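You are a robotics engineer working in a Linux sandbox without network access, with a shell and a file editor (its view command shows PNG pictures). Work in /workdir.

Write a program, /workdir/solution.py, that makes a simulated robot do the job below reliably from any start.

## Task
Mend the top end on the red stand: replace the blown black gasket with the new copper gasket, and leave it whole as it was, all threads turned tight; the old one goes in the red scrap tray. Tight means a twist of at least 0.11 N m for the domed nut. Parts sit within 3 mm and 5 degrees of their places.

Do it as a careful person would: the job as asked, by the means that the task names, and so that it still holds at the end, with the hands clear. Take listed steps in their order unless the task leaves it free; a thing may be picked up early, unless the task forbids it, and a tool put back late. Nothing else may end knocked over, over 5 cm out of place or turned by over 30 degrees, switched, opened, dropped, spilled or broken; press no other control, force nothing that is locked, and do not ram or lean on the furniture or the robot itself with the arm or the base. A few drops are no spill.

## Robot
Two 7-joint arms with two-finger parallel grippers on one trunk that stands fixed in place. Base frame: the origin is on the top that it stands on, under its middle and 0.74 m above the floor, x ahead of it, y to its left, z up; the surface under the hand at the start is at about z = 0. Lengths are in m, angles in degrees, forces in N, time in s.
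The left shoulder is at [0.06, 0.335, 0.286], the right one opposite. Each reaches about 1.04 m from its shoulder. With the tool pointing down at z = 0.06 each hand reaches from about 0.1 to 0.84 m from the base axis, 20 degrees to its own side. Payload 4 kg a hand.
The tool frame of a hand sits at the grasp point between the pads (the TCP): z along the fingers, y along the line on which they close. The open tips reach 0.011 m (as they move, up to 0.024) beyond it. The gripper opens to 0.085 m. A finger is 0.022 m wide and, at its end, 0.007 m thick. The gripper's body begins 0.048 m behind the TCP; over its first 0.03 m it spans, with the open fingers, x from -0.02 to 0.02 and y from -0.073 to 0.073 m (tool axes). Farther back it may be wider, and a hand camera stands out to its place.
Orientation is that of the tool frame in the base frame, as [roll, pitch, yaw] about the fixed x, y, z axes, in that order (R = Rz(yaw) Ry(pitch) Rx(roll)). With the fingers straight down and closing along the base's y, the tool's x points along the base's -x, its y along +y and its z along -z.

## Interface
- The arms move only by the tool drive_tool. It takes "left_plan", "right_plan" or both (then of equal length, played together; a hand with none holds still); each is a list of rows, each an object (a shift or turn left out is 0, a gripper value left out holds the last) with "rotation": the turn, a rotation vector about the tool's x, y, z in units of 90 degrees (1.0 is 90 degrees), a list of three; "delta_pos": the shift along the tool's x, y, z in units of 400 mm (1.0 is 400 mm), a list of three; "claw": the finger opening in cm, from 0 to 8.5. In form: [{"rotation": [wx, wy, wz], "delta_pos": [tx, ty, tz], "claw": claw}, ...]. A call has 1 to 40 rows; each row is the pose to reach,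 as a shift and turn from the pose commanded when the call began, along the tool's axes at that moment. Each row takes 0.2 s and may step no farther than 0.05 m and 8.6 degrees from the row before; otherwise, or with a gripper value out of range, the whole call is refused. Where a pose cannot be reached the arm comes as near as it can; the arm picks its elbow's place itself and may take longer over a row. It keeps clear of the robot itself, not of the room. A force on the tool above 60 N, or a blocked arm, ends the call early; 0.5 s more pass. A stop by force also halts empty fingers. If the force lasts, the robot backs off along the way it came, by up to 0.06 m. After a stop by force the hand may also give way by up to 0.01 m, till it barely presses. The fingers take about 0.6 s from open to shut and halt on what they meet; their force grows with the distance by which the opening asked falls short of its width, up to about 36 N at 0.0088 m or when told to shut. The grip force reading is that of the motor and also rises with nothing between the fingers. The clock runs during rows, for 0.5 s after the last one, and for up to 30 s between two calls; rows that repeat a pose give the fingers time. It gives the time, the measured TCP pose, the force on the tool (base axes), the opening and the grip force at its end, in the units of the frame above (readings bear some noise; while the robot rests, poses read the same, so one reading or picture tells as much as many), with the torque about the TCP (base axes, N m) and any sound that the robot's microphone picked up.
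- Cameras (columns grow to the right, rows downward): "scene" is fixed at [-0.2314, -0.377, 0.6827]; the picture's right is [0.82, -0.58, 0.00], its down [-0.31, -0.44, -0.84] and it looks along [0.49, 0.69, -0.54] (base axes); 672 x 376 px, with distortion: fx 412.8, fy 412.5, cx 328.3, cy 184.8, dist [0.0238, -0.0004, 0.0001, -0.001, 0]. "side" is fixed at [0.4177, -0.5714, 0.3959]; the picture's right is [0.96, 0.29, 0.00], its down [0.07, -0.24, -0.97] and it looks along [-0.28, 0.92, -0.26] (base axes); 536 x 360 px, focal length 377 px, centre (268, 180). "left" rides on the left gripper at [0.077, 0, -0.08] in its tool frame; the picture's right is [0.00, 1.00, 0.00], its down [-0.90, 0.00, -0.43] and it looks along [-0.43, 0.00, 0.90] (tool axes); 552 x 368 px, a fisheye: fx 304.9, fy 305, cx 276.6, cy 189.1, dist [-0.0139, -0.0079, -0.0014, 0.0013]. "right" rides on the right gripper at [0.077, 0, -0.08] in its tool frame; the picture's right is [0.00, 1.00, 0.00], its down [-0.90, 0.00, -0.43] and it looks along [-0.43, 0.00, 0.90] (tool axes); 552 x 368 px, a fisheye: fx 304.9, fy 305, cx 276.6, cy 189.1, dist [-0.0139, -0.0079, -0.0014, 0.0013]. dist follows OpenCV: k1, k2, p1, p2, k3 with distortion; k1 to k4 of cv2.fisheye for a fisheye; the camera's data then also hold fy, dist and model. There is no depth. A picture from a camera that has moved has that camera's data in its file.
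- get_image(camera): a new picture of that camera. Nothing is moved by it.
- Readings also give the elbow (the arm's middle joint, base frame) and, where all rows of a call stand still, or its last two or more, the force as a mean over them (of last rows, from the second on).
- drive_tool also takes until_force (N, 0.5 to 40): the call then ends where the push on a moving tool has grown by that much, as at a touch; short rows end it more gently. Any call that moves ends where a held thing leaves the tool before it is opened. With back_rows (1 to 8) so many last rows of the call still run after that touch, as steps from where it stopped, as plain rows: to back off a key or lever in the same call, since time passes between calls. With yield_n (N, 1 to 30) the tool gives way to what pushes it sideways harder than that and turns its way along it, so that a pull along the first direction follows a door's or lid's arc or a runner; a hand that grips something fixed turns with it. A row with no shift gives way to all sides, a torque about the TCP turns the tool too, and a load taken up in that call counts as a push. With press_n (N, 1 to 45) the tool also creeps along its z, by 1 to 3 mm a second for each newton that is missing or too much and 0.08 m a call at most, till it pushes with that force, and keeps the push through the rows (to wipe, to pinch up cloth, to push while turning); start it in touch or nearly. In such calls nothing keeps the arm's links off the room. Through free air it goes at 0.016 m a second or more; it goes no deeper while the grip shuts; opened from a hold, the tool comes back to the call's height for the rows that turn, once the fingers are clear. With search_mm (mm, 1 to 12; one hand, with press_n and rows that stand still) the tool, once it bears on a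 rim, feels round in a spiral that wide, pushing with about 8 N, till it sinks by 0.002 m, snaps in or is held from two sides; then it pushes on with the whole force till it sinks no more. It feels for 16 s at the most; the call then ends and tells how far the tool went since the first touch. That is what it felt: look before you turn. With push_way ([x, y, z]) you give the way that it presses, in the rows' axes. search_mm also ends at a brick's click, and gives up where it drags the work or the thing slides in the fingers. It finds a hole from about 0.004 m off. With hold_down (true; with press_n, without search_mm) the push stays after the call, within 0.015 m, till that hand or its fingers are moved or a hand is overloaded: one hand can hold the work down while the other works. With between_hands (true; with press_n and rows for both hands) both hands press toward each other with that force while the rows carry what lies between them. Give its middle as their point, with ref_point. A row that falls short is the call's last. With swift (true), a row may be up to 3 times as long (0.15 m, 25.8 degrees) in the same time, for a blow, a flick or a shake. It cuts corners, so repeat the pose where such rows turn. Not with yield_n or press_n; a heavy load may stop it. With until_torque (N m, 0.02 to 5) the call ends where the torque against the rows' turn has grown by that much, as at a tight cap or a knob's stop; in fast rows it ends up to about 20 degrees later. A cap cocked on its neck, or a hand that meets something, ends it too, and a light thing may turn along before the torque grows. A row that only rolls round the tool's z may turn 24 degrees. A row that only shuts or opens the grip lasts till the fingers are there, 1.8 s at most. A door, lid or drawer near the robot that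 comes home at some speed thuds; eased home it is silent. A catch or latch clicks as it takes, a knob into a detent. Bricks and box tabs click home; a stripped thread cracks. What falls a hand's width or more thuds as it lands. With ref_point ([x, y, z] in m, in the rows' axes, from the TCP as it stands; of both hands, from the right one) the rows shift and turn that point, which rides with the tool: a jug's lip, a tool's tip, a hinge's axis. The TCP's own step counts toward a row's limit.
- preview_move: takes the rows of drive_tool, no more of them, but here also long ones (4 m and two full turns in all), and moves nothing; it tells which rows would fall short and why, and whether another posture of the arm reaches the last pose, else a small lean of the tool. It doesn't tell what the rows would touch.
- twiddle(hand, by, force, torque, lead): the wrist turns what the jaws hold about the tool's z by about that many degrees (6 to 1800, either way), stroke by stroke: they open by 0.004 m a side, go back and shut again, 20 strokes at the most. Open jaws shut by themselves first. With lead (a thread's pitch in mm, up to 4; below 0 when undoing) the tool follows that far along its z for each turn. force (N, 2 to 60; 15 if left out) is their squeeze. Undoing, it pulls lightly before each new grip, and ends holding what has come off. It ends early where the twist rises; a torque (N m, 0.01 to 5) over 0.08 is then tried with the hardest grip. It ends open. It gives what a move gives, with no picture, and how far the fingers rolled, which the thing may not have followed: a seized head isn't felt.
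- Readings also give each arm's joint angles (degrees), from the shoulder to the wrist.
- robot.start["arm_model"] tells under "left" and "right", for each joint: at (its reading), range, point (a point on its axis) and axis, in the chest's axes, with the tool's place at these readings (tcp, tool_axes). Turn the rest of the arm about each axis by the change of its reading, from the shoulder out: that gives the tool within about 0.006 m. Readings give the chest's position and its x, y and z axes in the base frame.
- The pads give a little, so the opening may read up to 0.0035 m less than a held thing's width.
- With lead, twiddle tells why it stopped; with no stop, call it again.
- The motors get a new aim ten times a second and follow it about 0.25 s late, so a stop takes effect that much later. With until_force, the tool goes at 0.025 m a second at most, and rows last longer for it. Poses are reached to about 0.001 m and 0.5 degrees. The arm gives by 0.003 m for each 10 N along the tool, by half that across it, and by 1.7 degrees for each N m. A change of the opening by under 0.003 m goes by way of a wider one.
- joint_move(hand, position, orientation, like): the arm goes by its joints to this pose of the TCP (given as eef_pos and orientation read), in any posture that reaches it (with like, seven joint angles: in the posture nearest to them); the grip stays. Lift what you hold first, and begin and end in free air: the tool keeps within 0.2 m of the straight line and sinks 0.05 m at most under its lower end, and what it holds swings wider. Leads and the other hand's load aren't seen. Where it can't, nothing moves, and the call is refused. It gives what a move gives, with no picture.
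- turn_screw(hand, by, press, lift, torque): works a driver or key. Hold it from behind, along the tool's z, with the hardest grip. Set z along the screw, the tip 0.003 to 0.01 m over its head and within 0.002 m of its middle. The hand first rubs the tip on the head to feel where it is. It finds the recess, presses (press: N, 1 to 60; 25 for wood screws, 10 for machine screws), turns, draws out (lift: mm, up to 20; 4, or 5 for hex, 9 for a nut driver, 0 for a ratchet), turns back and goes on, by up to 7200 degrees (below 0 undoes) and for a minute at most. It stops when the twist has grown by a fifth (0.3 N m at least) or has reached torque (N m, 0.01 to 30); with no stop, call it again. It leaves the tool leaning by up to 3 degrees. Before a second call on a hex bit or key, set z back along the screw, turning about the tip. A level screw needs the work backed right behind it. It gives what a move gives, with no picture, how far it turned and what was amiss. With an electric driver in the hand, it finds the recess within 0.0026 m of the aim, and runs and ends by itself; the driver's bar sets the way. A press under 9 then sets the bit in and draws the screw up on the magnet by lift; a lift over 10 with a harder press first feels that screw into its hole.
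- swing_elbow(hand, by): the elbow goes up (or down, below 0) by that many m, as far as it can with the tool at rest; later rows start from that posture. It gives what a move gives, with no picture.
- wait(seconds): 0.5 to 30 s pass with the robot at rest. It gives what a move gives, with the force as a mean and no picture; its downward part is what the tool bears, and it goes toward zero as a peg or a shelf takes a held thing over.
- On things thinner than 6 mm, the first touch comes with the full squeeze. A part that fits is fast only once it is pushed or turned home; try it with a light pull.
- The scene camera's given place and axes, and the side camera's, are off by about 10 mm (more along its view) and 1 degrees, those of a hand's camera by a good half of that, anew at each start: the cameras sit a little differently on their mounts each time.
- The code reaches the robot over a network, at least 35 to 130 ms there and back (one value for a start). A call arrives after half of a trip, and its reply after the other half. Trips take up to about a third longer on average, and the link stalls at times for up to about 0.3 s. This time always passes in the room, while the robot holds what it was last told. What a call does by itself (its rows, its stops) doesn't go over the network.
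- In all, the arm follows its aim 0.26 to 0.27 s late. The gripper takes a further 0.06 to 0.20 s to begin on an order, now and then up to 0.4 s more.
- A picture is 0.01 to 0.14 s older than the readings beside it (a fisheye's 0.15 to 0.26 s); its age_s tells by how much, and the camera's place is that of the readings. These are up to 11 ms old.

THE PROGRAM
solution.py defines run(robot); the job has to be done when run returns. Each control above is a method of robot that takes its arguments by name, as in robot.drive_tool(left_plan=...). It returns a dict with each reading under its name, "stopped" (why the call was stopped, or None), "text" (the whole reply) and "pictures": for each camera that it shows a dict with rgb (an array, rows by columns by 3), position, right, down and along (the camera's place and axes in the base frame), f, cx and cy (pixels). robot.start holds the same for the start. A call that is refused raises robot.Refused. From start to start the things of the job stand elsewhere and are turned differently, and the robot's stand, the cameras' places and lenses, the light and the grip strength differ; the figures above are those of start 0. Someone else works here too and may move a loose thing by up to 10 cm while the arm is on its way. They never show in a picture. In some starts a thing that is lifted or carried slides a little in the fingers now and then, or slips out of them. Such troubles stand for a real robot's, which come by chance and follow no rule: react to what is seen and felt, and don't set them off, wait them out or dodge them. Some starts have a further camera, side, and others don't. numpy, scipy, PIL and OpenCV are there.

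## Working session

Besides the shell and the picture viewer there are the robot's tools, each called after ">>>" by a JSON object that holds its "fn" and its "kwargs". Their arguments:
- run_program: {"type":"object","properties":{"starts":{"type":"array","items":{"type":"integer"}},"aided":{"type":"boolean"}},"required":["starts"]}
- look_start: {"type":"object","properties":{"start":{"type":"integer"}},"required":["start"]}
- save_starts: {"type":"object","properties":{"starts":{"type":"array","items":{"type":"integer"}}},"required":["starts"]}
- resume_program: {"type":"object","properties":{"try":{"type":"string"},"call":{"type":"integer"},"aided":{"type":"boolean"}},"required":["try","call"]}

Start 0 reads:
t: 0.0
left_eef_pos: [0.3706, 0.4808, 0.4424]
left_orientation: [-180.0, 0.0, -180.0]
left_contact_force: [0.3, -0.9, 0.8]
left_moment: [0.0, -0.04, -0.02]
left_opening: 0.0851
left_grasp_force: 0.0
left_joint angles: [2.0, 4.4, 31.6, 77.7, -2.3, 98.6, -150.8]
left_elbow: [0.094, 0.3365, 0.7015]
right_eef_pos: [0.3694, 0.0716, 0.3462]
right_orientation: [180.0, 0.0, 180.0]
right_contact_force: [0.2, 0.2, 0.3]
right_moment: [-0.06, -0.02, 0.01]
right_opening: 0.0854
right_grasp_force: 0.0
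right_joint angles: [56.0, 27.2, 6.7, 63.7, -3.0, 89.3, 130.0]
right_elbow: [0.1698, -0.172, 0.6599]
chest position: [-0.0001, 0.0001, 0.2858]
chest axes: [[1.0, 0.0, 0.0], [0.0, 1.0, 0.0], [0.0, 0.0, 1.0]]
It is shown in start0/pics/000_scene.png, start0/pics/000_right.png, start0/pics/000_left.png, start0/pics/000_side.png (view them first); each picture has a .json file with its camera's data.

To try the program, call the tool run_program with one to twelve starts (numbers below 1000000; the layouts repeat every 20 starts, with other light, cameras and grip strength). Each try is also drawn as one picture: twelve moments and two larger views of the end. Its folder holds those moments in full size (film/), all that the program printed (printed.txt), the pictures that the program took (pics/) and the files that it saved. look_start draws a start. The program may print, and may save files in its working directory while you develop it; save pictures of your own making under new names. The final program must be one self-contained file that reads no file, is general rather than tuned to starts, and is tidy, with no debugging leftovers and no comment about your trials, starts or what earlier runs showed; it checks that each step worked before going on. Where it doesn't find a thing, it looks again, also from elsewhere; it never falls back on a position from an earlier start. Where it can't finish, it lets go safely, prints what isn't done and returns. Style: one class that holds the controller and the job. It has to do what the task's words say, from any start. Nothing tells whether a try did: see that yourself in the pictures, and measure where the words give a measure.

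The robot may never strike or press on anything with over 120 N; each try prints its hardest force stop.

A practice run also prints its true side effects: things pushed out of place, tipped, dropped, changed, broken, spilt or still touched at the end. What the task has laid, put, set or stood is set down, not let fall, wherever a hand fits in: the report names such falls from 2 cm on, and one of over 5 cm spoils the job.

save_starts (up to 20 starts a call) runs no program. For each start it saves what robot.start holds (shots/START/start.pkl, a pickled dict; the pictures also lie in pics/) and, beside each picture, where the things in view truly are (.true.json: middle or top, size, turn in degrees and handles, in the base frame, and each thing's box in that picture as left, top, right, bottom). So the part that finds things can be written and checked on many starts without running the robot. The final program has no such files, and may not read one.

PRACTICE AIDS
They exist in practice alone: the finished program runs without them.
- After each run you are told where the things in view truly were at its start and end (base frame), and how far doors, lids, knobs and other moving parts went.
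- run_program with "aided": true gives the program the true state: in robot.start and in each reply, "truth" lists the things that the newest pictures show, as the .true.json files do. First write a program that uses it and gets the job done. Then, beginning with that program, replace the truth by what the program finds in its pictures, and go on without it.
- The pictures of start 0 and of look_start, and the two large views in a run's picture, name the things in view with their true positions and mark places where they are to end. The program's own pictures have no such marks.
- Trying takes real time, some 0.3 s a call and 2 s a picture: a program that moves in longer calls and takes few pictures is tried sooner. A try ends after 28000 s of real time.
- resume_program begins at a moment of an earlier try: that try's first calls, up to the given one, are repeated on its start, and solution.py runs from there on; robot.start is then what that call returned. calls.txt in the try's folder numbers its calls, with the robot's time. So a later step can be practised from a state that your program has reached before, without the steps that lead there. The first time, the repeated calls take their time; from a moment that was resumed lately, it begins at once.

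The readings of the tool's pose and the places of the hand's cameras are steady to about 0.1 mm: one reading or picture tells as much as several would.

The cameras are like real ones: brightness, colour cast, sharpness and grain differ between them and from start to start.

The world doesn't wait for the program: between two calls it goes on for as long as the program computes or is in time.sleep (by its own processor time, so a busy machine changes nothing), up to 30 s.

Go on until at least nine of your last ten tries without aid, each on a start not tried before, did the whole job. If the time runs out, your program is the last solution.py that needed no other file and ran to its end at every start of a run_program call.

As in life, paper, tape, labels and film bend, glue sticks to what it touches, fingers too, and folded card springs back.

```bash
cd /workdir; ls -laR . | head -50; for f in start0/pics/*.json; do echo $f; cat $f; echo; done; nproc; free -g; python3 -V; pip list 2>/dev/null
```

```text
.:
total 16
drwxr-xr-x  4 agent agent 4096 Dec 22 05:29 .
drwxr-xr-x 22 root  root  4096 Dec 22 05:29 ..
drwxr-xr-x  2 agent agent 4096 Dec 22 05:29 pics
drwxr-xr-x  3 agent agent 4096 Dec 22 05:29 start0

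./pics:
total 8
drwxr-xr-x 2 agent agent 4096 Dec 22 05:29 .
drwxr-xr-x 4 agent agent 4096 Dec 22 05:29 ..

./start0:
total 12
drwxr-xr-x 3 agent agent 4096 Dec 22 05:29 .
drwxr-xr-x 4 agent agent 4096 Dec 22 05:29 ..
drwxr-xr-x 2 agent agent 4096 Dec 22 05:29 pics

./start0/pics:
total 1240
drwxr-xr-x 2 agent agent   4096 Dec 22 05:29 .
drwxr-xr-x 3 agent agent   4096 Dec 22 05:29 ..
-rw-r--r-- 1 agent agent    274 Jan  1  1970 000_left.json
-rw-r--r-- 1 agent agent 269039 Jan  1  1970 000_left.png
-rw-r--r-- 1 agent agent    274 Jan  1  1970 000_right.json
-rw-r--r-- 1 agent agent 321869 Jan  1  1970 000_right.png
-rw-r--r-- 1 agent agent    277 Jan  1  1970 000_scene.json
-rw-r--r-- 1 agent agent 363159 Jan  1  1970 000_scene.png
-rw-r--r-- 1 agent agent    196 Jan  1  1970 000_side.json
-rw-r--r-- 1 agent agent 282950 Jan  1  1970 000_side.png
start0/pics/000_left.json
{"position": [0.2931, 0.4803, 0.5217], "right": [-0.0004, 1.0, 0.0017], "down": [0.9027, -0.0003, 0.4305], "along": [0.4305, 0.0017, -0.9027], "f": 304.9, "cx": 276.6, "cy": 189.1, "fy": 305.0, "dist": [-0.0139, -0.0079, -0.0014, 0.0013], "model": "fisheye", "age_s": 0.174}
start0/pics/000_right.json
{"position": [0.2929, 0.0712, 0.4263], "right": [-0.0005, 1.0, 0.0017], "down": [0.9026, -0.0004, 0.4306], "along": [0.4306, 0.0018, -0.9026], "f": 304.9, "cx": 276.6, "cy": 189.1, "fy": 305.0, "dist": [-0.0139, -0.0079, -0.0014, 0.0013], "model": "fisheye", "age_s": 0.209}
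start0/pics/000_scene.json
{"position": [-0.2314, -0.377, 0.6827], "right": [0.8157, -0.5785, 0.0], "down": [-0.3133, -0.4417, -0.8407], "along": [0.4863, 0.6857, -0.5415], "f": 412.8, "cx": 328.3, "cy": 184.8, "fy": 412.5, "dist": [0.0238, -0.0004, 0.0001, -0.001, 0], "model": "radial", "age_s": 0.086}
start0/pics/000_side.json
{"position": [0.4177, -0.5714, 0.3959], "right": [0.956, 0.2934, 0.0], "down": [0.0748, -0.2438, -0.9669], "along": [-0.2837, 0.9244, -0.255], "f": 376.9, "cx": 268.0, "cy": 180.0, "age_s": 0.064}
2
               total        used        free      shared  buff/cache   available
Mem:               3           0           3           0           0           3
Swap:              0           0           0
Python 3.13.15
```

View /workdir/start0/pics/000_scene.png

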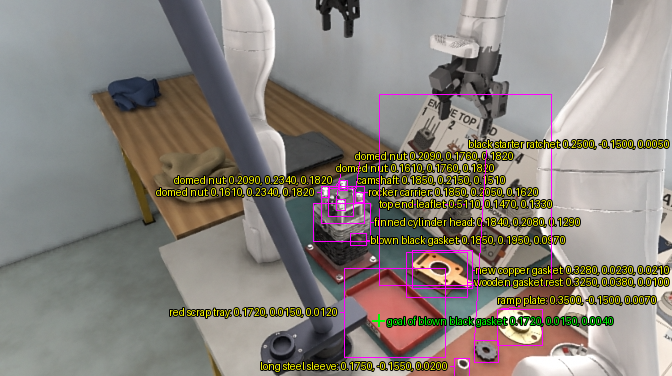

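View /workdir/start0/pics/000_right.png

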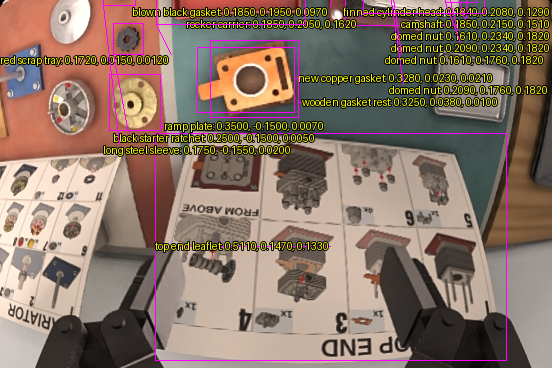

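View /workdir/start0/pics/000_left.png

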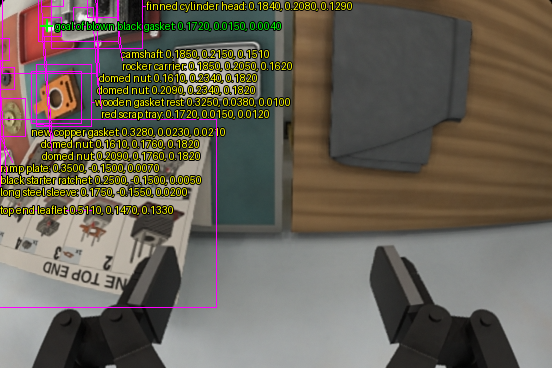

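View /workdir/start0/pics/000_side.png

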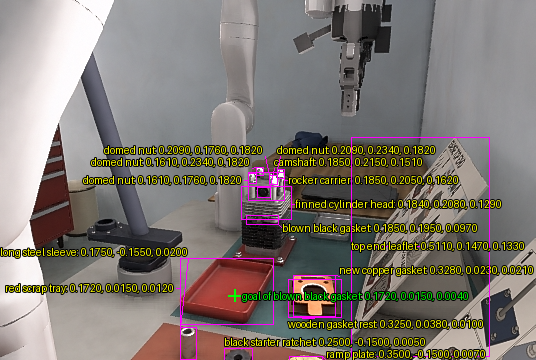

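>>> {"fn": "save_starts", "kwargs": {"starts": [0,1,2,3,4,5,6,7,8,9,10,11,12,13,14,15,16,17,18,19]}}

```text
shots/0: start.pkl, pics/000_scene.true.json, pics/000_right.true.json, pics/000_left.true.json, pics/000_side.true.json
shots/1: start.pkl, pics/000_scene.true.json, pics/000_right.true.json, pics/000_left.true.json, pics/000_side.true.json
shots/2: start.pkl, pics/000_scene.true.json, pics/000_right.true.json, pics/000_left.true.json, pics/000_side.true.json
shots/3: start.pkl, pics/000_scene.true.json, pics/000_right.true.json, pics/000_left.true.json, pics/000_side.true.json
shots/4: start.pkl, pics/000_scene.true.json, pics/000_right.true.json, pics/000_left.true.json, pics/000_side.true.json
shots/5: start.pkl, pics/000_scene.true.json, pics/000_right.true.json, pics/000_left.true.json, pics/000_side.true.json
shots/6: start.pkl, pics/000_scene.true.json, pics/000_right.true.json, pics/000_left.true.json, pics/000_side.true.json
shots/7: start.pkl, pics/000_scene.true.json, pics/000_right.true.json, pics/000_left.true.json, pics/000_side.true.json
shots/8: start.pkl, pics/000_scene.true.json, pics/000_right.true.json, pics/000_left.true.json, pics/000_side.true.json
shots/9: start.pkl, pics/000_scene.true.json, pics/000_right.true.json, pics/000_left.true.json, pics/000_side.true.json
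shots/10: start.pkl, pics/000_scene.true.json, pics/000_right.true.json, pics/000_left.true.json, pics/000_side.true.json
shots/11: start.pkl, pics/000_scene.true.json, pics/000_right.true.json, pics/000_left.true.json, pics/000_side.true.json
shots/12: start.pkl, pics/000_scene.true.json, pics/000_right.true.json, pics/000_left.true.json, pics/000_side.true.json
shots/13: start.pkl, pics/000_scene.true.json, pics/000_right.true.json, pics/000_left.true.json, pics/000_side.true.json
shots/14: start.pkl, pics/000_scene.true.json, pics/000_right.true.json, pics/000_left.true.json, pics/000_side.true.json
shots/15: start.pkl, pics/000_scene.true.json, pics/000_right.true.json, pics/000_left.true.json, pics/000_side.true.json
shots/16: start.pkl, pics/000_scene.true.json, pics/000_right.true.json, pics/000_left.true.json, pics/000_side.true.json
shots/17: start.pkl, pics/000_scene.true.json, pics/000_right.true.json, pics/000_left.true.json, pics/000_side.true.json
shots/18: start.pkl, pics/000_scene.true.json, pics/000_right.true.json, pics/000_left.true.json, pics/000_side.true.json
shots/19: start.pkl, pics/000_scene.true.json, pics/000_right.true.json, pics/000_left.true.json, pics/000_side.true.json
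```

```bash
cd /workdir; ls -R shots/0; cat shots/0/pics/000_scene.true.json; echo; python3 -c "
import pickle
d=pickle.load(open('shots/0/start.pkl','rb'))
for k,v in d.items():
    if k=='pictures':
        for c,p in v.items(): print(c,{a:(b if a!='rgb' else b.shape) for a,b in p.items()})
    else: print(k,repr(v))
"; python3 -c "
import numpy,scipy,cv2,PIL; print(numpy.__version__,scipy.__version__,cv2.__version__,PIL.__version__)
try:
    import matplotlib; print('mpl')
except Exception as e: print(e)
"
```

```text
shots/0:
pics
start.pkl

shots/0/pics:
000_left.json
000_left.png
000_left.true.json
000_right.json
000_right.png
000_right.true.json
000_scene.json
000_scene.png
000_scene.true.json
000_side.json
000_side.png
000_side.true.json
{"time_s": 0.0, "things": [{"name": "new copper gasket", "centre": [0.328, 0.023, 0.021], "size": [0.125, 0.071, 0.002], "yaw": -78.0, "tilt": 0, "foot_top_z": [0.02, 0.022], "box": [412, 250, 472, 288]}, {"name": "finned cylinder head", "centre": [0.184, 0.208, 0.129], "size": [0.107, 0.094, 0.063], "yaw": -90.0, "tilt": 0, "foot_top_z": [0.097, 0.161], "box": [313, 203, 370, 241]}, {"name": "camshaft", "centre": [0.185, 0.215, 0.151], "size": [0.072, 0.04, 0.04], "yaw": -90.0, "tilt": 0, "foot_top_z": [0.131, 0.172], "box": [328, 188, 353, 216]}, {"name": "rocker carrier", "centre": [0.185, 0.205, 0.162], "size": [0.076, 0.066, 0.049], "yaw": -90.0, "tilt": 0, "foot_top_z": [0.137, 0.186], "box": [321, 186, 364, 223]}, {"name": "domed nut", "centre": [0.161, 0.234, 0.182], "size": [0.017, 0.017, 0.018], "yaw": -90.0, "tilt": 0, "foot_top_z": [0.173, 0.191], "box": [321, 186, 329, 197]}, {"name": "domed nut", "centre": [0.209, 0.234, 0.182], "size": [0.017, 0.017, 0.018], "yaw": -90.0, "tilt": 0, "foot_top_z": [0.173, 0.191],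 "box": [339, 180, 347, 190]}, {"name": "domed nut", "centre": [0.161, 0.176, 0.182], "size": [0.017, 0.017, 0.018], "yaw": -90.0, "tilt": 0, "foot_top_z": [0.173, 0.191], "box": [336, 199, 345, 210]}, {"name": "domed nut", "centre": [0.209, 0.176, 0.182], "size": [0.017, 0.017, 0.018], "yaw": -90.0, "tilt": 0, "foot_top_z": [0.173, 0.191], "box": [355, 192, 363, 202]}, {"name": "blown black gasket", "centre": [0.185, 0.195, 0.097], "size": [0.125, 0.071, 0.002], "yaw": -90.0, "tilt": 0, "foot_top_z": [0.096, 0.098], "box": [350, 233, 366, 245]}, {"name": "scrap tray", "top": [0.172, 0.015, 0.004], "size": [0.164, 0.119], "yaw": -90.0}, {"name": "top end leaflet", "centre": [0.511, 0.147, 0.133], "size": [0.42, 0.193, 0.265], "yaw": -94.0, "tilt": 0, "foot_top_z": [0.0, 0.265], "box": [379, 94, 551, 285]}, {"name": "wooden gasket rest", "centre": [0.325, 0.038, 0.01], "size": [0.1, 0.09, 0.02], "yaw": -78.0, "tilt": 0, "foot_top_z": [0.0, 0.02], "box": [406, 252, 467, 297]}, {"name": "red scrap tray", "centre": [0.172, 0.015, 0.012], "size": [0.17, 0.125, 0.024], "yaw": -90.0, "tilt": 0, "foot_top_z": [0.0, 0.024], "box": [344, 268, 445, 357]}, {"name": "ramp plate", "centre": [0.35, -0.15, 0.007], "size": [0.08, 0.08, 0.014], "yaw": -90.0, "tilt": 0, "foot_top_z": [0.0, 0.015], "box": [497, 309, 542, 345]}, {"name": "black starter ratchet", "centre": [0.25, -0.15, 0.005], "size": [0.039, 0.039, 0.009], "yaw": -90.0, "tilt": 0, "foot_top_z": [0.0, 0.009], "box": [474, 340, 498, 362]}, {"name": "long steel sleeve", "centre": [0.175, -0.155, 0.02], "size": [0.02, 0.02, 0.04], "yaw": -90.0, "tilt": 0, "foot_top_z": [0.0, 0.04], "box": [454, 358, 469, 377]}]}
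stopped None
text 't: 0.0\nleft_eef_pos: [0.3706, 0.4808, 0.4424]\nleft_orientation: [-180.0, 0.0, -180.0]\nleft_contact_force: [0.3, -0.9, 0.8]\nleft_moment: [0.0, -0.04, -0.02]\nleft_opening: 0.0851\nleft_grasp_force: 0.0\nleft_joint angles: [2.0, 4.4, 31.6, 77.7, -2.3, 98.6, -150.8]\nleft_elbow: [0.094, 0.3365, 0.7015]\nright_eef_pos: [0.3694, 0.0716, 0.3462]\nright_orientation: [180.0, 0.0, 180.0]\nright_contact_force: [0.2, 0.2, 0.3]\nright_moment: [-0.06, -0.02, 0.01]\nright_opening: 0.0854\nright_grasp_force: 0.0\nright_joint angles: [56.0, 27.2, 6.7, 63.7, -3.0, 89.3, 130.0]\nright_elbow: [0.1698, -0.172, 0.6599]\nchest position: [-0.0001, 0.0001, 0.2858]\nchest axes: [[1.0, 0.0, 0.0], [0.0, 1.0, 0.0], [0.0, 0.0, 1.0]]'
t 0.0
left_eef_pos [0.3706, 0.4808, 0.4424]
left_orientation [-180.0, 0.0, -180.0]
left_contact_force [0.3, -0.9, 0.8]
left_moment [0.0, -0.04, -0.02]
left_opening 0.0851
left_grasp_force 0.0
left_joint angles [2.0, 4.4, 31.6, 77.7, -2.3, 98.6, -150.8]
left_elbow [0.094, 0.3365, 0.7015]
right_eef_pos [0.3694, 0.0716, 0.3462]
right_orientation [180.0, 0.0, 180.0]
right_contact_force [0.2, 0.2, 0.3]
right_moment [-0.06, -0.02, 0.01]
right_opening 0.0854
right_grasp_force 0.0
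right_joint angles [56.0, 27.2, 6.7, 63.7, -3.0, 89.3, 130.0]
right_elbow [0.1698, -0.172, 0.6599]
chest position [-0.0001, 0.0001, 0.2858]
chest axes [[1.0, 0.0, 0.0], [0.0, 1.0, 0.0], [0.0, 0.0, 1.0]]
scene {'position': array([-0.2314, -0.377 ,  0.6827]), 'right': array([ 0.8157, -0.5785,  0.    ]), 'down': array([-0.3133, -0.4417, -0.8407]), 'along': array([ 0.4863,  0.6857, -0.5415]), 'f': 412.8, 'cx': 328.3, 'cy': 184.8, 'fy': 412.5, 'dist': array([ 0.0238, -0.0004,  0.0001, -0.001 ,  0.    ]), 'model': 'radial', 'age_s': 0.086, 'rgb': (376, 672, 3)}
right {'position': array([0.2929, 0.0712, 0.4263]), 'right': array([-5.0e-04,  1.0e+00,  1.7e-03]), 'down': array([ 9.026e-01, -4.000e-04,  4.306e-01]), 'along': array([ 0.4306,  0.0018, -0.9026]), 'f': 304.9, 'cx': 276.6, 'cy': 189.1, 'fy': 305.0, 'dist': array([-0.0139, -0.0079, -0.0014,  0.0013]), 'model': 'fisheye', 'age_s': 0.209, 'rgb': (368, 552, 3)}
left {'position': array([0.2931, 0.4803, 0.5217]), 'right': array([-4.0e-04,  1.0e+00,  1.7e-03]), 'down': array([ 9.027e-01, -3.000e-04,  4.305e-01]), 'along': array([ 0.4305,  0.0017, -0.9027]), 'f': 304.9, 'cx': 276.6, 'cy': 189.1, 'fy': 305.0, 'dist': array([-0.0139, -0.0079, -0.0014,  0.0013]), 'model': 'fisheye', 'age_s': 0.174, 'rgb': (368, 552, 3)}
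side {'position': array([ 0.4177, -0.5714,  0.3959]), 'right': array([0.956 , 0.2934, 0.    ]), 'down': array([ 0.0748, -0.2438, -0.9669]), 'along': array([-0.2837,  0.9244, -0.255 ]), 'f': 376.9, 'cx': 268.0, 'cy': 180.0, 'age_s': 0.064, 'rgb': (360, 536, 3)}
arm_model {'left': {'at': [2.0, 4.39, 31.6, 77.67, -2.32, 98.57, -150.82], 'range': [[-175.0, 175.0], [-126.0, 126.0], [-175.0, 175.0], [2.0, 145.0], [-175.0, 175.0], [-117.0, 117.0], [-175.0, 175.0]], 'point': [[0.06, 0.33, -0.1283], [0.0602, 0.3354, 0.0], [0.0765, 0.3412, 0.2098], [0.0957, 0.3351, 0.4193], [0.2788, 0.43, 0.4501], [0.3704, 0.4809, 0.466], [0.3705, 0.4808, 0.2985]], 'axis': [[0.0, 0.0, -1.0], [0.0349, 0.9994, 0.0], [0.0765, -0.0027, 0.9971], [-0.4923, 0.8695, 0.0401], [0.8634, 0.482, 0.1492], [-0.4875, 0.8731, 0.0], [0.0001, 0.0001, -1.0]], 'slides': [False, False, False, False, False, False, False], 'tcp': [0.3705, 0.4808, 0.1565], 'tool_axes': [[-1.0, 0.0001, -0.0001], [0.0001, 1.0, 0.0001], [0.0001, 0.0001, -1.0]]}, 'right': {'at': [55.96, 27.16, 6.65, 63.69, -3.03, 89.31, 130.01], 'range': [[-175.0, 175.0], [-126.0, 126.0], [-175.0, 175.0], [2.0, 145.0], [-175.0, 175.0], [-117.0, 117.0], [-175.0, 175.0]], 'point': [[0.06, -0.33, -0.1283], [0.0645, -0.333, 0.0], [0.1235, -0.257, 0.1872], [0.1724, -0.1734, 0.3741], [0.3015, -0.0096, 0.3712], [0.3694, 0.0716, 0.37], [0.3693, 0.0717, 0.2025]], 'axis': [[0.0, 0.0, 1.0], [-0.8286, 0.5598, 0.0], [-0.2555, -0.3782, -0.8898], [-0.7653, 0.6415, -0.0529], [-0.6428, -0.7659, 0.0121], [-0.766, 0.6429, 0.0], [0.0, 0.0, 1.0]], 'slides': [False, False, False, False, False, False, False], 'tcp': [0.3693, 0.0717, 0.0605], 'tool_axes': [[-1.0, -0.0001, 0.0], [-0.0001, 1.0, 0.0], [0.0, 0.0, -1.0]]}}
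2.3.5 1.16.1 4.12.0 12.3.0
No module named 'matplotlib'
```

```bash
cd /workdir; python3 -c "
import json,glob,pickle
for s in range(20):
    th={}
    for c in ['scene','right','left','side']:
        try: d=json.load(open(f'shots/{s}/pics/000_{c}.true.json'))
        except: continue
        for t in d['things']:
            th[(t['name'],tuple(t.get('centre',t.get('top'))))]=t
    st=pickle.load(open(f'shots/{s}/start.pkl','rb'))
    print('---',s,st['left_eef_pos'],st['left_orientation'],st['right_eef_pos'],st['right_orientation'],list(st['pictures']),st['chest position'], st['pictures']['scene']['position'])
    for (n,c),t in sorted(th.items()):
        print('   ',n,c,t['size'],t['yaw'])
" > layouts.txt; head -70 layouts.txt; grep -- '---' layouts.txt
```

```text
--- 0 [0.3706, 0.4808, 0.4424] [-180.0, 0.0, -180.0] [0.3694, 0.0716, 0.3462] [180.0, 0.0, 180.0] ['scene', 'right', 'left', 'side'] [-0.0001, 0.0001, 0.2858] [-0.2314 -0.377   0.6827]
    black starter ratchet (0.25, -0.15, 0.005) [0.039, 0.039, 0.009] -90.0
    blown black gasket (0.185, 0.195, 0.097) [0.125, 0.071, 0.002] -90.0
    camshaft (0.185, 0.215, 0.151) [0.072, 0.04, 0.04] -90.0
    domed nut (0.161, 0.176, 0.182) [0.017, 0.017, 0.018] -90.0
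    domed nut (0.161, 0.234, 0.182) [0.017, 0.017, 0.018] -90.0
    domed nut (0.209, 0.176, 0.182) [0.017, 0.017, 0.018] -90.0
    domed nut (0.209, 0.234, 0.182) [0.017, 0.017, 0.018] -90.0
    finned cylinder head (0.184, 0.208, 0.129) [0.107, 0.094, 0.063] -90.0
    long steel sleeve (0.175, -0.155, 0.02) [0.02, 0.02, 0.04] -90.0
    new copper gasket (0.328, 0.023, 0.021) [0.125, 0.071, 0.002] -78.0
    ramp plate (0.35, -0.15, 0.007) [0.08, 0.08, 0.014] -90.0
    red scrap tray (0.172, 0.015, 0.012) [0.17, 0.125, 0.024] -90.0
    rocker carrier (0.185, 0.205, 0.162) [0.076, 0.066, 0.049] -90.0
    scrap tray (0.172, 0.015, 0.004) [0.164, 0.119] -90.0
    top end leaflet (0.511, 0.147, 0.133) [0.42, 0.193, 0.265] -94.0
    wooden gasket rest (0.325, 0.038, 0.01) [0.1, 0.09, 0.02] -78.0
--- 1 [0.3084, 0.2157, 0.4572] [180.0, 0.0, -180.0] [0.3716, -0.0576, 0.4605] [-180.0, 0.0, -179.9] ['scene', 'right', 'left', 'side'] [-0.0001, -0.0, 0.2858] [ 0.1442 -0.601   0.703 ]
    blown black gasket (0.285, 0.095, 0.097) [0.125, 0.071, 0.002] -90.0
    camshaft (0.285, 0.115, 0.151) [0.072, 0.04, 0.04] -90.0
    domed nut (0.261, 0.076, 0.182) [0.017, 0.017, 0.018] -90.0
    domed nut (0.261, 0.134, 0.182) [0.017, 0.017, 0.018] -90.0
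    domed nut (0.309, 0.076, 0.182) [0.017, 0.017, 0.018] -90.0
    domed nut (0.309, 0.134, 0.182) [0.017, 0.017, 0.018] -90.0
    finned cylinder head (0.284, 0.109, 0.129) [0.107, 0.094, 0.063] -90.0
    new copper gasket (0.415, -0.07, 0.021) [0.125, 0.071, 0.002] -90.0
    rocker carrier (0.285, 0.105, 0.162) [0.076, 0.066, 0.049] -90.0
    scrap tray (0.281, -0.058, 0.004) [0.164, 0.119] -99.0
    top end leaflet (0.596, 0.035, 0.133) [0.42, 0.193, 0.265] -86.0
--- 2 [0.3976, 0.4845, 0.4144] [180.0, 0.1, 180.0] [0.4589, 0.0305, 0.3706] [180.0, 0.0, 180.0] ['scene', 'right', 'left', 'side'] [-0.0, -0.0001, 0.2858] [-0.1045  0.1007  1.0065]
    blown black gasket (0.185, 0.195, 0.097) [0.125, 0.071, 0.002] -90.0
    camshaft (0.185, 0.215, 0.151) [0.072, 0.04, 0.04] -90.0
    domed nut (0.161, 0.176, 0.182) [0.017, 0.017, 0.018] -90.0
    domed nut (0.161, 0.234, 0.182) [0.017, 0.017, 0.018] -90.0
    domed nut (0.209, 0.176, 0.182) [0.017, 0.017, 0.018] -90.0
    domed nut (0.209, 0.234, 0.182) [0.017, 0.017, 0.018] -90.0
    finned cylinder head (0.184, 0.208, 0.129) [0.107, 0.094, 0.063] -90.0
    new copper gasket (0.308, 0.114, 0.021) [0.125, 0.071, 0.002] -104.0
    ramp plate (0.35, -0.15, 0.007) [0.08, 0.08, 0.014] -90.0
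    rocker carrier (0.185, 0.205, 0.162) [0.076, 0.066, 0.049] -90.0
    scrap tray (0.172, 0.015, 0.004) [0.164, 0.119] -90.0
    steel parts pan (0.315, 0.38, 0.008) [0.15, 0.1, 0.016] -90.0
    top end leaflet (0.503, 0.215, 0.133) [0.42, 0.193, 0.265] -95.0
    wooden gasket rest (0.312, 0.129, 0.01) [0.1, 0.09, 0.02] -104.0
--- 3 [0.3108, 0.2121, 0.4074] [-180.0, 0.0, -179.9] [0.3687, -0.074, 0.3463] [-180.0, 0.0, -180.0] ['scene', 'right', 'left', 'side'] [-0.0, 0.0001, 0.2859] [0.0655 0.6609 0.6768]
    black starter ratchet (0.35, -0.25, 0.005) [0.039, 0.039, 0.009] -90.0
    blown black gasket (0.285, 0.095, 0.097) [0.125, 0.071, 0.002] -90.0
    camshaft (0.285, 0.115, 0.151) [0.072, 0.04, 0.04] -90.0
    domed nut (0.261, 0.076, 0.182) [0.017, 0.017, 0.018] -90.0
    domed nut (0.261, 0.134, 0.182) [0.017, 0.017, 0.018] -90.0
    domed nut (0.309, 0.076, 0.182) [0.017, 0.017, 0.018] -90.0
    domed nut (0.309, 0.134, 0.182) [0.017, 0.017, 0.018] -90.0
    finned cylinder head (0.284, 0.109, 0.129) [0.107, 0.094, 0.063] -90.0
    long steel sleeve (0.275, -0.255, 0.02) [0.02, 0.02, 0.04] -90.0
    new copper gasket (0.423, 0.019, 0.021) [0.125, 0.071, 0.002] -80.0
    ramp plate (0.45, -0.25, 0.007) [0.08, 0.08, 0.014] -90.0
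    red scrap tray (0.272, -0.085, 0.012) [0.17, 0.125, 0.024] -90.0
    rocker carrier (0.285, 0.105, 0.162) [0.076, 0.066, 0.049] -90.0
    scrap tray (0.272, -0.085, 0.004) [0.164, 0.119] -90.0
    top end leaflet (0.61, 0.065, 0.133) [0.42, 0.193, 0.265] -86.0
    wooden gasket rest (0.421, 0.034, 0.01) [0.1, 0.09, 0.02] -80.0
--- 4 [0.3344, 0.3155, 0.4101] [180.0, 0.0, 180.0] [0.3686, -0.075, 0.3463] [-180.0, 0.0, 180.0] ['scene', 'right', 'left', 'side'] [0.0002, -0.0001, 0.2859] [-0.2852  0.442   0.8019]
    black starter ratchet (0.25, -0.25, 0.005) [0.039, 0.039, 0.009] -90.0
    blown black gasket (0.185, 0.095, 0.097) [0.125, 0.071, 0.002] -90.0
    camshaft (0.185, 0.115, 0.151) [0.072, 0.04, 0.04] -90.0
    domed nut (0.161, 0.076, 0.182) [0.017, 0.017, 0.018] -90.0
    domed nut (0.161, 0.134, 0.182) [0.017, 0.017, 0.018] -90.0
    domed nut (0.209, 0.076, 0.182) [0.017, 0.017, 0.018] -90.0
    domed nut (0.209, 0.134, 0.182) [0.017, 0.017, 0.018] -90.0
    finned cylinder head (0.184, 0.109, 0.129) [0.107, 0.094, 0.063] -90.0
--- 0 [0.3706, 0.4808, 0.4424] [-180.0, 0.0, -180.0] [0.3694, 0.0716, 0.3462] [180.0, 0.0, 180.0] ['scene', 'right', 'left', 'side'] [-0.0001, 0.0001, 0.2858] [-0.2314 -0.377   0.6827]
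--- 1 [0.3084, 0.2157, 0.4572] [180.0, 0.0, -180.0] [0.3716, -0.0576, 0.4605] [-180.0, 0.0, -179.9] ['scene', 'right', 'left', 'side'] [-0.0001, -0.0, 0.2858] [ 0.1442 -0.601   0.703 ]
--- 2 [0.3976, 0.4845, 0.4144] [180.0, 0.1, 180.0] [0.4589, 0.0305, 0.3706] [180.0, 0.0, 180.0] ['scene', 'right', 'left', 'side'] [-0.0, -0.0001, 0.2858] [-0.1045  0.1007  1.0065]
--- 3 [0.3108, 0.2121, 0.4074] [-180.0, 0.0, -179.9] [0.3687, -0.074, 0.3463] [-180.0, 0.0, -180.0] ['scene', 'right', 'left', 'side'] [-0.0, 0.0001, 0.2859] [0.0655 0.6609 0.6768]
--- 4 [0.3344, 0.3155, 0.4101] [180.0, 0.0, 180.0] [0.3686, -0.075, 0.3463] [-180.0, 0.0, 180.0] ['scene', 'right', 'left', 'side'] [0.0002, -0.0001, 0.2859] [-0.2852  0.442   0.8019]
--- 5 [0.3097, 0.3395, 0.4167] [180.0, 0.0, 180.0] [0.3752, 0.0291, 0.4404] [179.9, 0.0, -180.0] ['scene', 'right', 'left', 'side'] [0.0, 0.0002, 0.2858] [-0.1005 -0.425   0.7561]
--- 6 [0.301, 0.3474, 0.4433] [-180.0, 0.0, 180.0] [0.4578, 0.0438, 0.3881] [180.0, 0.0, -180.0] ['scene', 'right', 'left', 'side'] [-0.0, -0.0001, 0.2859] [-0.1988 -0.4715  0.6615]
--- 7 [0.368, 0.5077, 0.3781] [180.0, 0.0, -180.0] [0.4535, 0.075, 0.3461] [-180.0, 0.0, -180.0] ['scene', 'right', 'left', 'side'] [-0.0001, 0.0002, 0.2857] [-0.0018  0.6679  0.8833]
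--- 8 [0.3732, 0.3949, 0.4126] [-180.0, 0.0, -180.0] [0.459, 0.0283, 0.3942] [-180.0, 0.0, 180.0] ['scene', 'right', 'left', 'side'] [-0.0001, -0.0001, 0.2858] [-0.0262 -0.2561  0.857 ]
--- 9 [0.4361, 0.3999, 0.4148] [-180.0, 0.0, 180.0] [0.4585, -0.0281, 0.381] [179.9, 0.0, 180.0] ['scene', 'right', 'left', 'side'] [-0.0001, 0.0001, 0.2858] [-0.1514 -0.45    0.654 ]
--- 10 [0.3176, 0.2017, 0.3954] [180.0, 0.0, 180.0] [0.3669, -0.083, 0.41] [-180.0, 0.0, -180.0] ['scene', 'right', 'left', 'side'] [-0.0001, 0.0, 0.2858] [0.0327 0.5852 0.8273]
--- 11 [0.2669, 0.2652, 0.4703] [180.0, 0.0, -179.9] [0.3733, -0.0478, 0.4425] [179.9, 0.0, -180.0] ['scene', 'right', 'left', 'side'] [0.0001, 0.0001, 0.2857] [0.1513 0.6827 0.7575]
--- 12 [0.3123, 0.2099, 0.412] [180.0, 0.0, 180.0] [0.4551, -0.0663, 0.3815] [-180.0, 0.0, -180.0] ['scene', 'right', 'left', 'side'] [-0.0, -0.0, 0.2857] [-0.1955 -0.4307  0.7782]
--- 13 [0.3872, 0.2483, 0.3771] [179.9, 0.0, 180.0] [0.3677, -0.079, 0.3462] [180.0, 0.0, -180.0] ['scene', 'right', 'left', 'side'] [-0.0001, -0.0001, 0.2856] [0.0418 0.7043 0.6725]
--- 14 [0.4531, 0.4135, 0.3767] [180.0, 0.1, 180.0] [0.3724, -0.0521, 0.4729] [180.0, 0.0, -179.9] ['scene', 'right', 'left', 'side'] [0.0001, -0.0001, 0.2857] [-0.2532  0.6177  0.7875]
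--- 15 [0.332, 0.318, 0.3985] [180.0, 0.0, 180.0] [0.3738, -0.0427, 0.3461] [-180.0, 0.0, -180.0] ['scene', 'right', 'left', 'side'] [-0.0001, 0.0, 0.2858] [-0.1881 -0.5728  0.6437]
--- 16 [0.4011, 0.4323, 0.419] [180.0, 0.0, 180.0] [0.453, 0.0781, 0.3462] [180.0, 0.0, -180.0] ['scene', 'right', 'left', 'side'] [0.0, 0.0001, 0.2857] [-0.1967 -0.2883  0.7613]
--- 17 [0.3989, 0.3695, 0.379] [180.0, 0.1, -179.9] [0.4554, -0.0634, 0.4107] [180.0, 0.0, 180.0] ['scene', 'right', 'left', 'side'] [0.0002, 0.0001, 0.2857] [-0.3114 -0.4985  0.5371]
--- 18 [0.3319, 0.3179, 0.4279] [-180.0, 0.0, -180.0] [0.4584, -0.035, 0.3868] [-180.0, 0.0, 180.0] ['scene', 'right', 'left', 'side'] [-0.0, -0.0, 0.2857] [-0.1392 -0.5211  0.6588]
--- 19 [0.2993, 0.2278, 0.4315] [-180.0, 0.0, -179.9] [0.3651, -0.0896, 0.4452] [180.0, 0.0, -179.9] ['scene', 'right', 'left', 'side'] [-0.0002, 0.0001, 0.2856] [0.0684 0.6929 0.6851]
```

```bash
cd /workdir; python3 -c "
from PIL import Image
for c in ['scene','right','side','left']:
    im=Image.open(f'shots/0/pics/000_{c}.png'); im.resize((im.width*3,im.height*3),Image.LANCZOS).save(f'pics/s0_{c}.png')
"
```

```text
(no output)
```

View /workdir/pics/s0_scene.png

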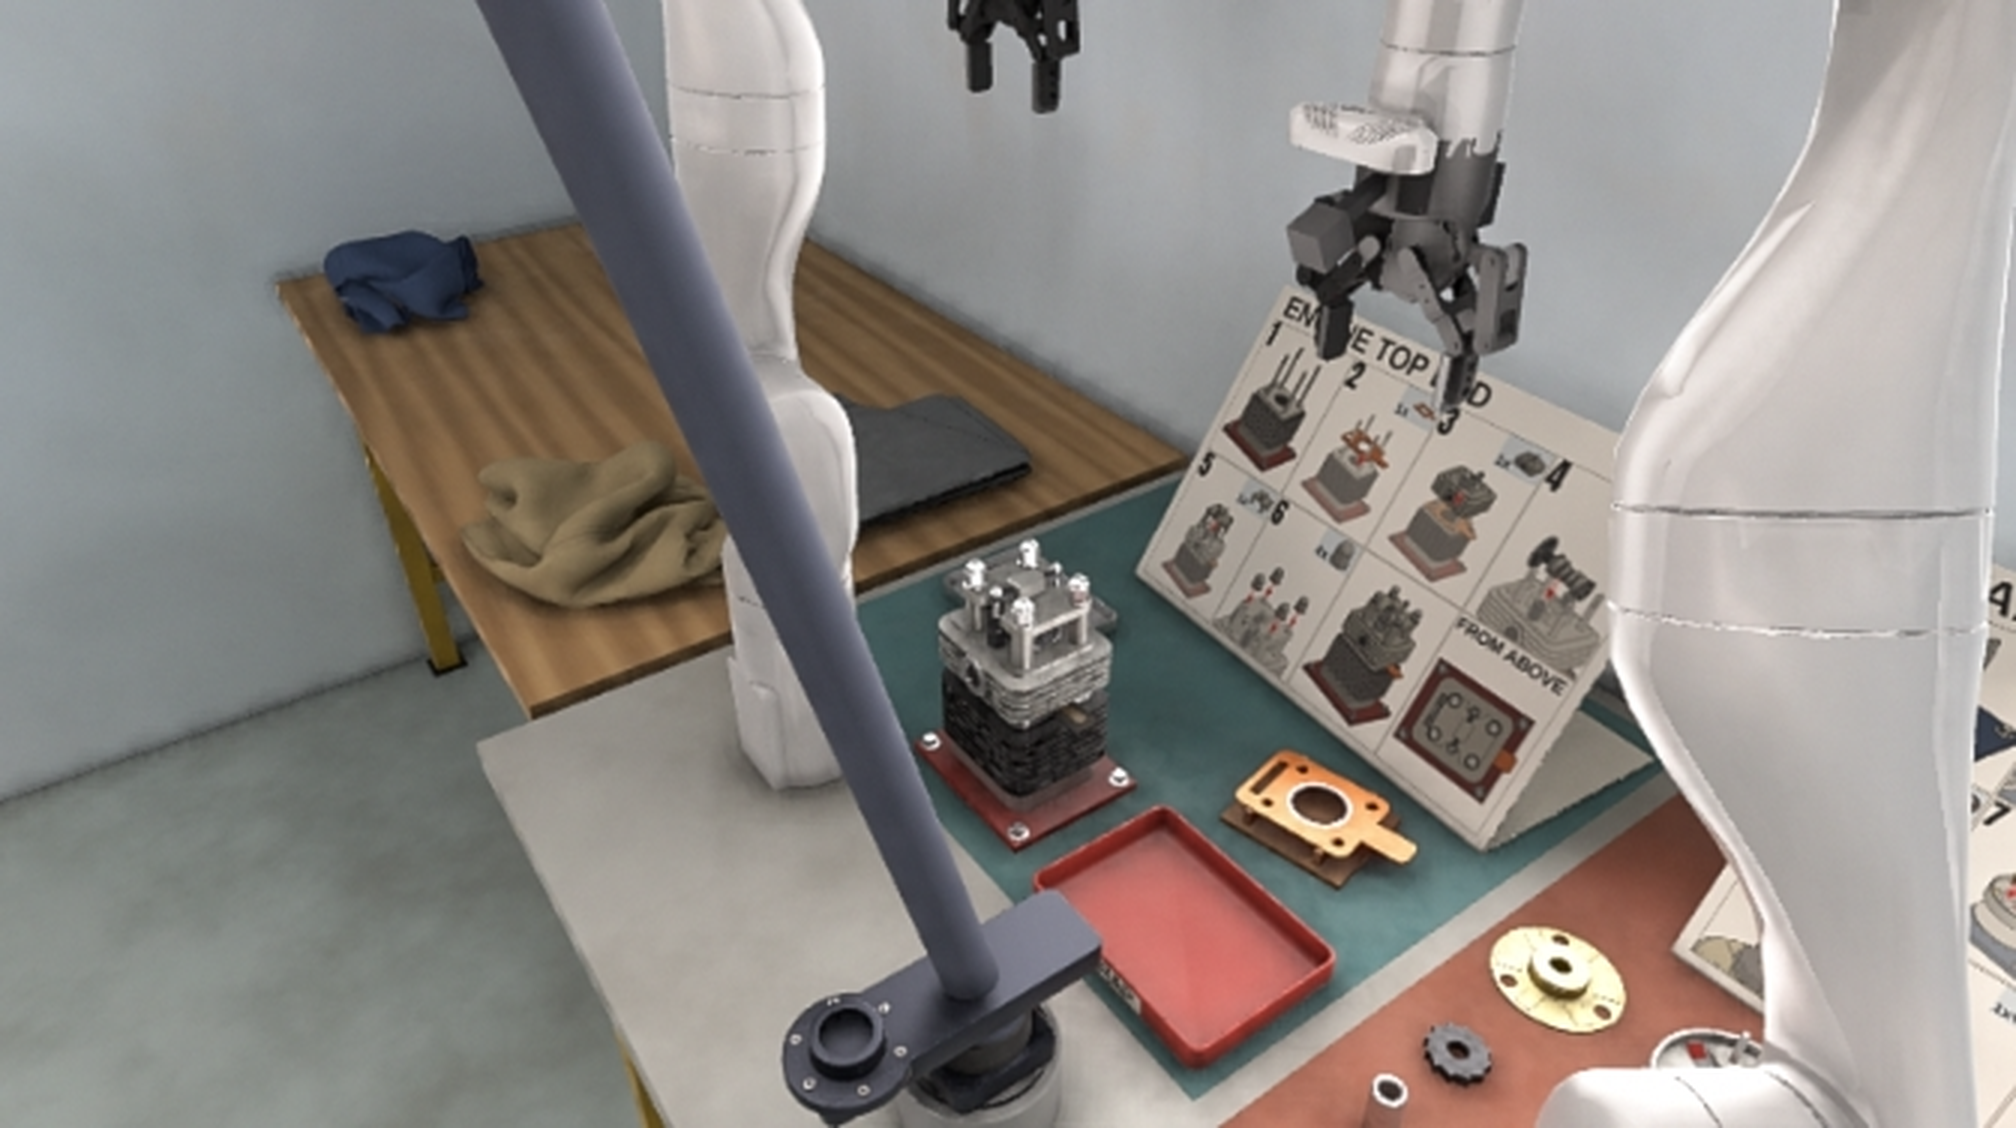

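View /workdir/pics/s0_right.png

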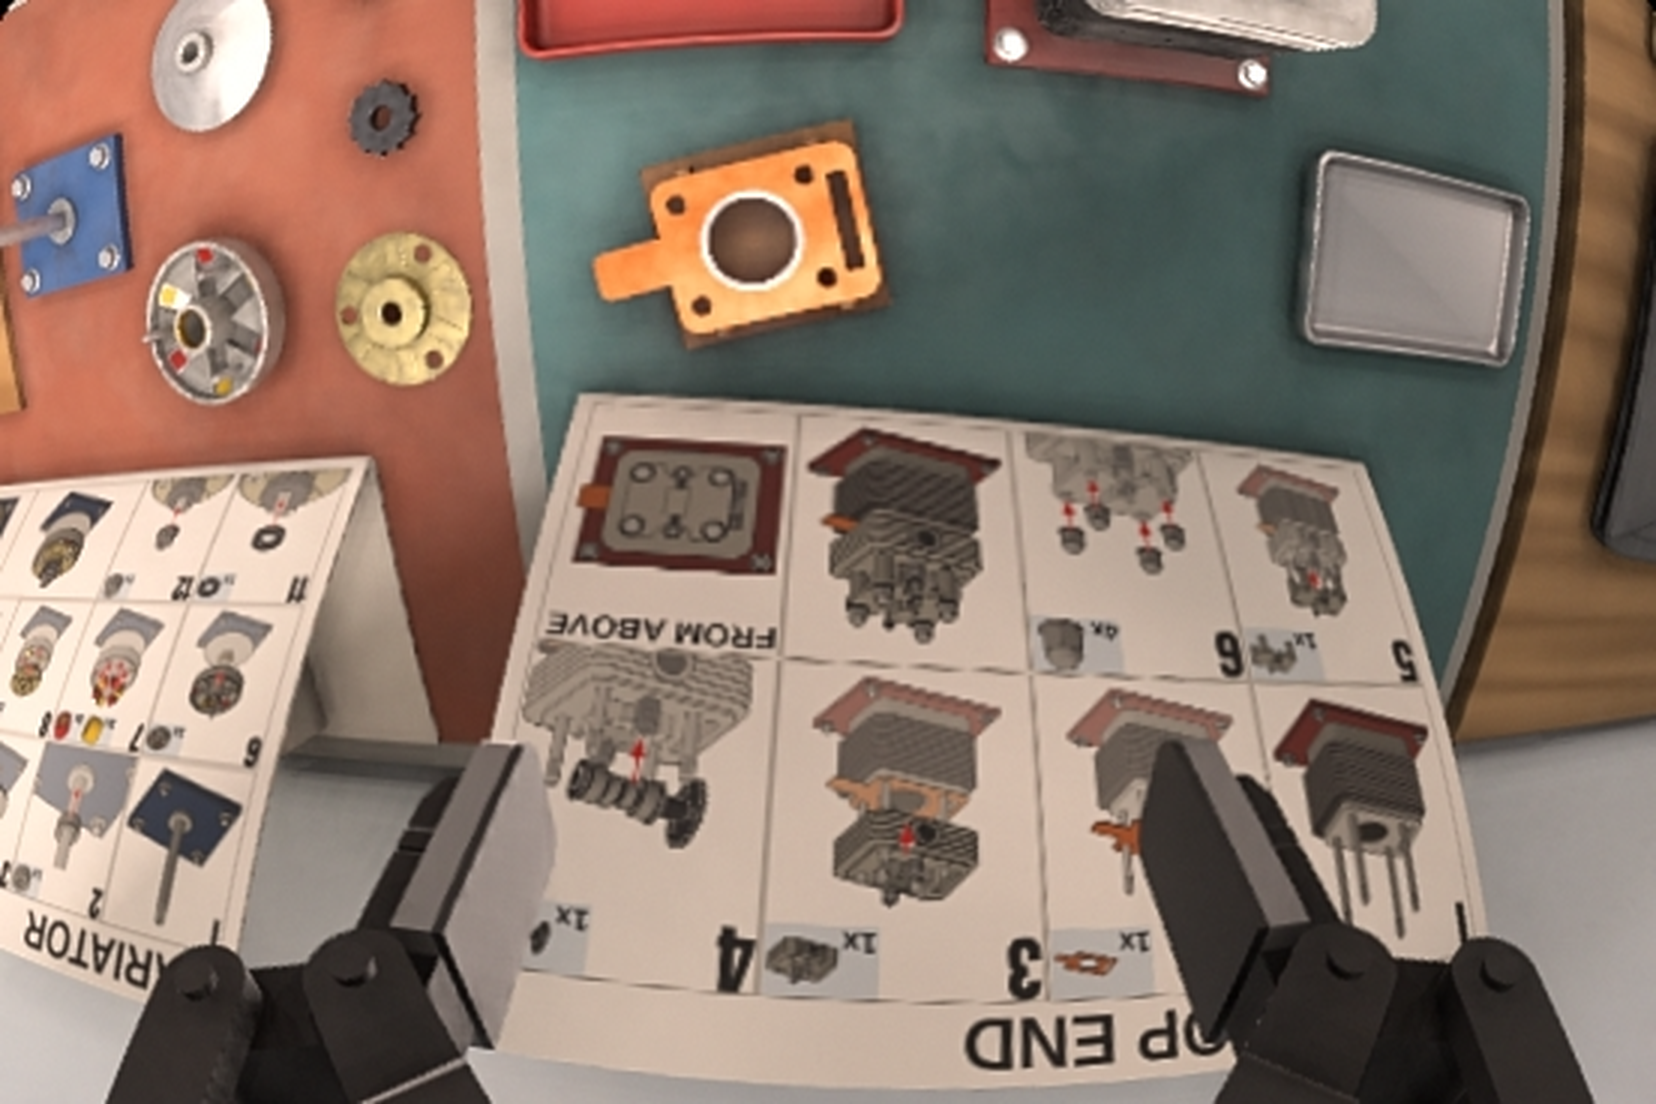

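```bash
cd /workdir; python3 -c "
import json,glob,pickle
names=['rocker carrier','new copper gasket','wooden gasket rest','scrap tray','steel parts pan','top end leaflet']
alln=set()
for s in range(20):
    th={}
    for c in ['scene','right','left','side']:
        try: d=json.load(open(f'shots/{s}/pics/000_{c}.true.json'))
        except: continue
        for t in d['things']:
            th[t['name']]=t; alln.add(t['name'])
    print(s,' | '.join((f\"{n[:7]} {th[n].get('centre',th[n].get('top'))[:2]} {th[n]['yaw']}\" if n in th else n[:7]+' -') for n in names))
print(alln)
"
python3 -c "
from PIL import Image
for k in range(2):
  W=Image.new('RGB',(672*3,376*4))
  for i in range(10):
    s=k*10+i
    W.paste(Image.open(f'shots/{s}/pics/000_scene.png'),(672*(i%3),376*(i//3)))
  W.save(f'pics/scenes{k}.png')
"
```

```text
0 rocker  [0.185, 0.205] -90.0 | new cop [0.328, 0.023] -78.0 | wooden  [0.325, 0.038] -78.0 | scrap t [0.172, 0.015] -90.0 | steel p - | top end [0.511, 0.147] -94.0
1 rocker  [0.285, 0.105] -90.0 | new cop [0.415, -0.07] -90.0 | wooden  - | scrap t [0.281, -0.058] -99.0 | steel p - | top end [0.596, 0.035] -86.0
2 rocker  [0.185, 0.205] -90.0 | new cop [0.308, 0.114] -104.0 | wooden  [0.312, 0.129] -104.0 | scrap t [0.172, 0.015] -90.0 | steel p [0.315, 0.38] -90.0 | top end [0.503, 0.215] -95.0
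3 rocker  [0.285, 0.105] -90.0 | new cop [0.423, 0.019] -80.0 | wooden  [0.421, 0.034] -80.0 | scrap t [0.272, -0.085] -90.0 | steel p - | top end [0.61, 0.065] -86.0
4 rocker  [0.185, 0.105] -90.0 | new cop [0.313, -0.055] -88.0 | wooden  [0.313, -0.039] -88.0 | scrap t [0.172, -0.085] -90.0 | steel p [0.315, 0.28] -90.0 | top end [0.501, 0.054] -85.0
5 rocker  [0.185, 0.205] -90.0 | new cop [0.326, 0.077] -89.0 | wooden  [0.325, 0.092] -89.0 | scrap t [0.172, 0.015] -90.0 | steel p [0.315, 0.38] -90.0 | top end [0.513, 0.25] -86.0
6 rocker  [0.185, 0.155] -90.0 | new cop [0.318, 0.024] -97.0 | wooden  [0.32, 0.04] -97.0 | scrap t [0.172, -0.035] -90.0 | steel p [0.315, 0.33] -90.0 | top end [0.496, 0.204] -94.0
7 rocker  [0.285, 0.205] -90.0 | new cop [0.412, 0.085] -90.0 | wooden  [0.412, 0.1] -90.0 | scrap t [0.272, 0.015] -90.0 | steel p [0.415, 0.38] -90.0 | top end [0.585, 0.192] -91.0
8 rocker  [0.185, 0.255] -90.0 | new cop [0.315, 0.127] -95.0 | wooden  [0.317, 0.142] -95.0 | scrap t [0.172, 0.065] -90.0 | steel p [0.315, 0.43] -90.0 | top end [0.498, 0.257] -89.0
9 rocker  [0.285, 0.105] -90.0 | new cop [0.429, 0.062] -99.0 | wooden  [0.431, 0.078] -99.0 | scrap t [0.272, -0.085] -90.0 | steel p [0.415, 0.28] -90.0 | top end [0.618, 0.146] -90.0
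10 rocker  [0.285, 0.105] -90.0 | new cop [0.417, -0.104] -93.0 | wooden  [0.417, -0.089] -93.0 | scrap t [0.267, -0.053] -99.0 | steel p [0.415, 0.28] -90.0 | top end [0.591, 0.148] -86.0
11 rocker  [0.285, 0.155] -90.0 | new cop [0.415, -0.05] -100.0 | wooden  [0.418, -0.035] -100.0 | scrap t [0.272, -0.035] -90.0 | steel p - | top end [0.587, 0.115] -90.0
12 rocker  [0.185, 0.105] -90.0 | new cop [0.32, -0.058] -105.0 | wooden  [0.324, -0.043] -105.0 | scrap t [0.172, -0.085] -90.0 | steel p [0.315, 0.28] -90.0 | top end [0.515, 0.119] -89.0
13 rocker  [0.285, 0.105] -90.0 | new cop [0.405, -0.081] -99.0 | wooden  [0.408, -0.066] -99.0 | scrap t [0.272, -0.085] -90.0 | steel p [0.415, 0.28] -90.0 | top end [0.602, 0.129] -86.0
14 rocker  [0.185, 0.105] -90.0 | new cop [0.317, 0.023] -90.0 | wooden  - | scrap t [0.172, -0.085] -90.0 | steel p [0.315, 0.28] -90.0 | top end [0.518, 0.086] -90.0
15 rocker  [0.185, 0.105] -90.0 | new cop [0.341, 0.012] -99.0 | wooden  [0.343, 0.027] -99.0 | scrap t [0.172, -0.085] -90.0 | steel p [0.315, 0.28] -90.0 | top end [0.519, 0.164] -91.0
16 rocker  [0.235, 0.205] -90.0 | new cop [0.346, 0.028] -92.0 | wooden  [0.347, 0.043] -92.0 | scrap t [0.222, 0.015] -90.0 | steel p [0.365, 0.38] -90.0 | top end [0.529, 0.251] -91.0
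17 rocker  [0.185, 0.105] -90.0 | new cop [0.306, -0.109] -101.0 | wooden  [0.309, -0.094] -101.0 | scrap t [0.172, -0.085] -90.0 | steel p [0.315, 0.28] -90.0 | top end [0.496, 0.034] -87.0
18 rocker  [0.185, 0.105] -90.0 | new cop [0.306, -0.068] -86.0 | wooden  [0.305, -0.052] -86.0 | scrap t [0.172, -0.085] -90.0 | steel p [0.315, 0.28] -90.0 | top end [0.49, 0.128] -93.0
19 rocker  [0.235, 0.105] -90.0 | new cop [0.389, -0.083] -73.0 | wooden  [0.384, -0.068] -73.0 | scrap t [0.222, -0.085] -90.0 | steel p [0.365, 0.28] -90.0 | top end [0.554, 0.035] -90.0
{'red scrap tray', 'new copper gasket', 'domed nut', 'black starter ratchet', 'scrap tray', 'finned cylinder head', 'top end leaflet', 'wooden gasket rest', 'long steel sleeve', 'blown black gasket', 'rocker carrier', 'steel parts pan', 'folded grey shorts', 'camshaft', 'ramp plate'}
```

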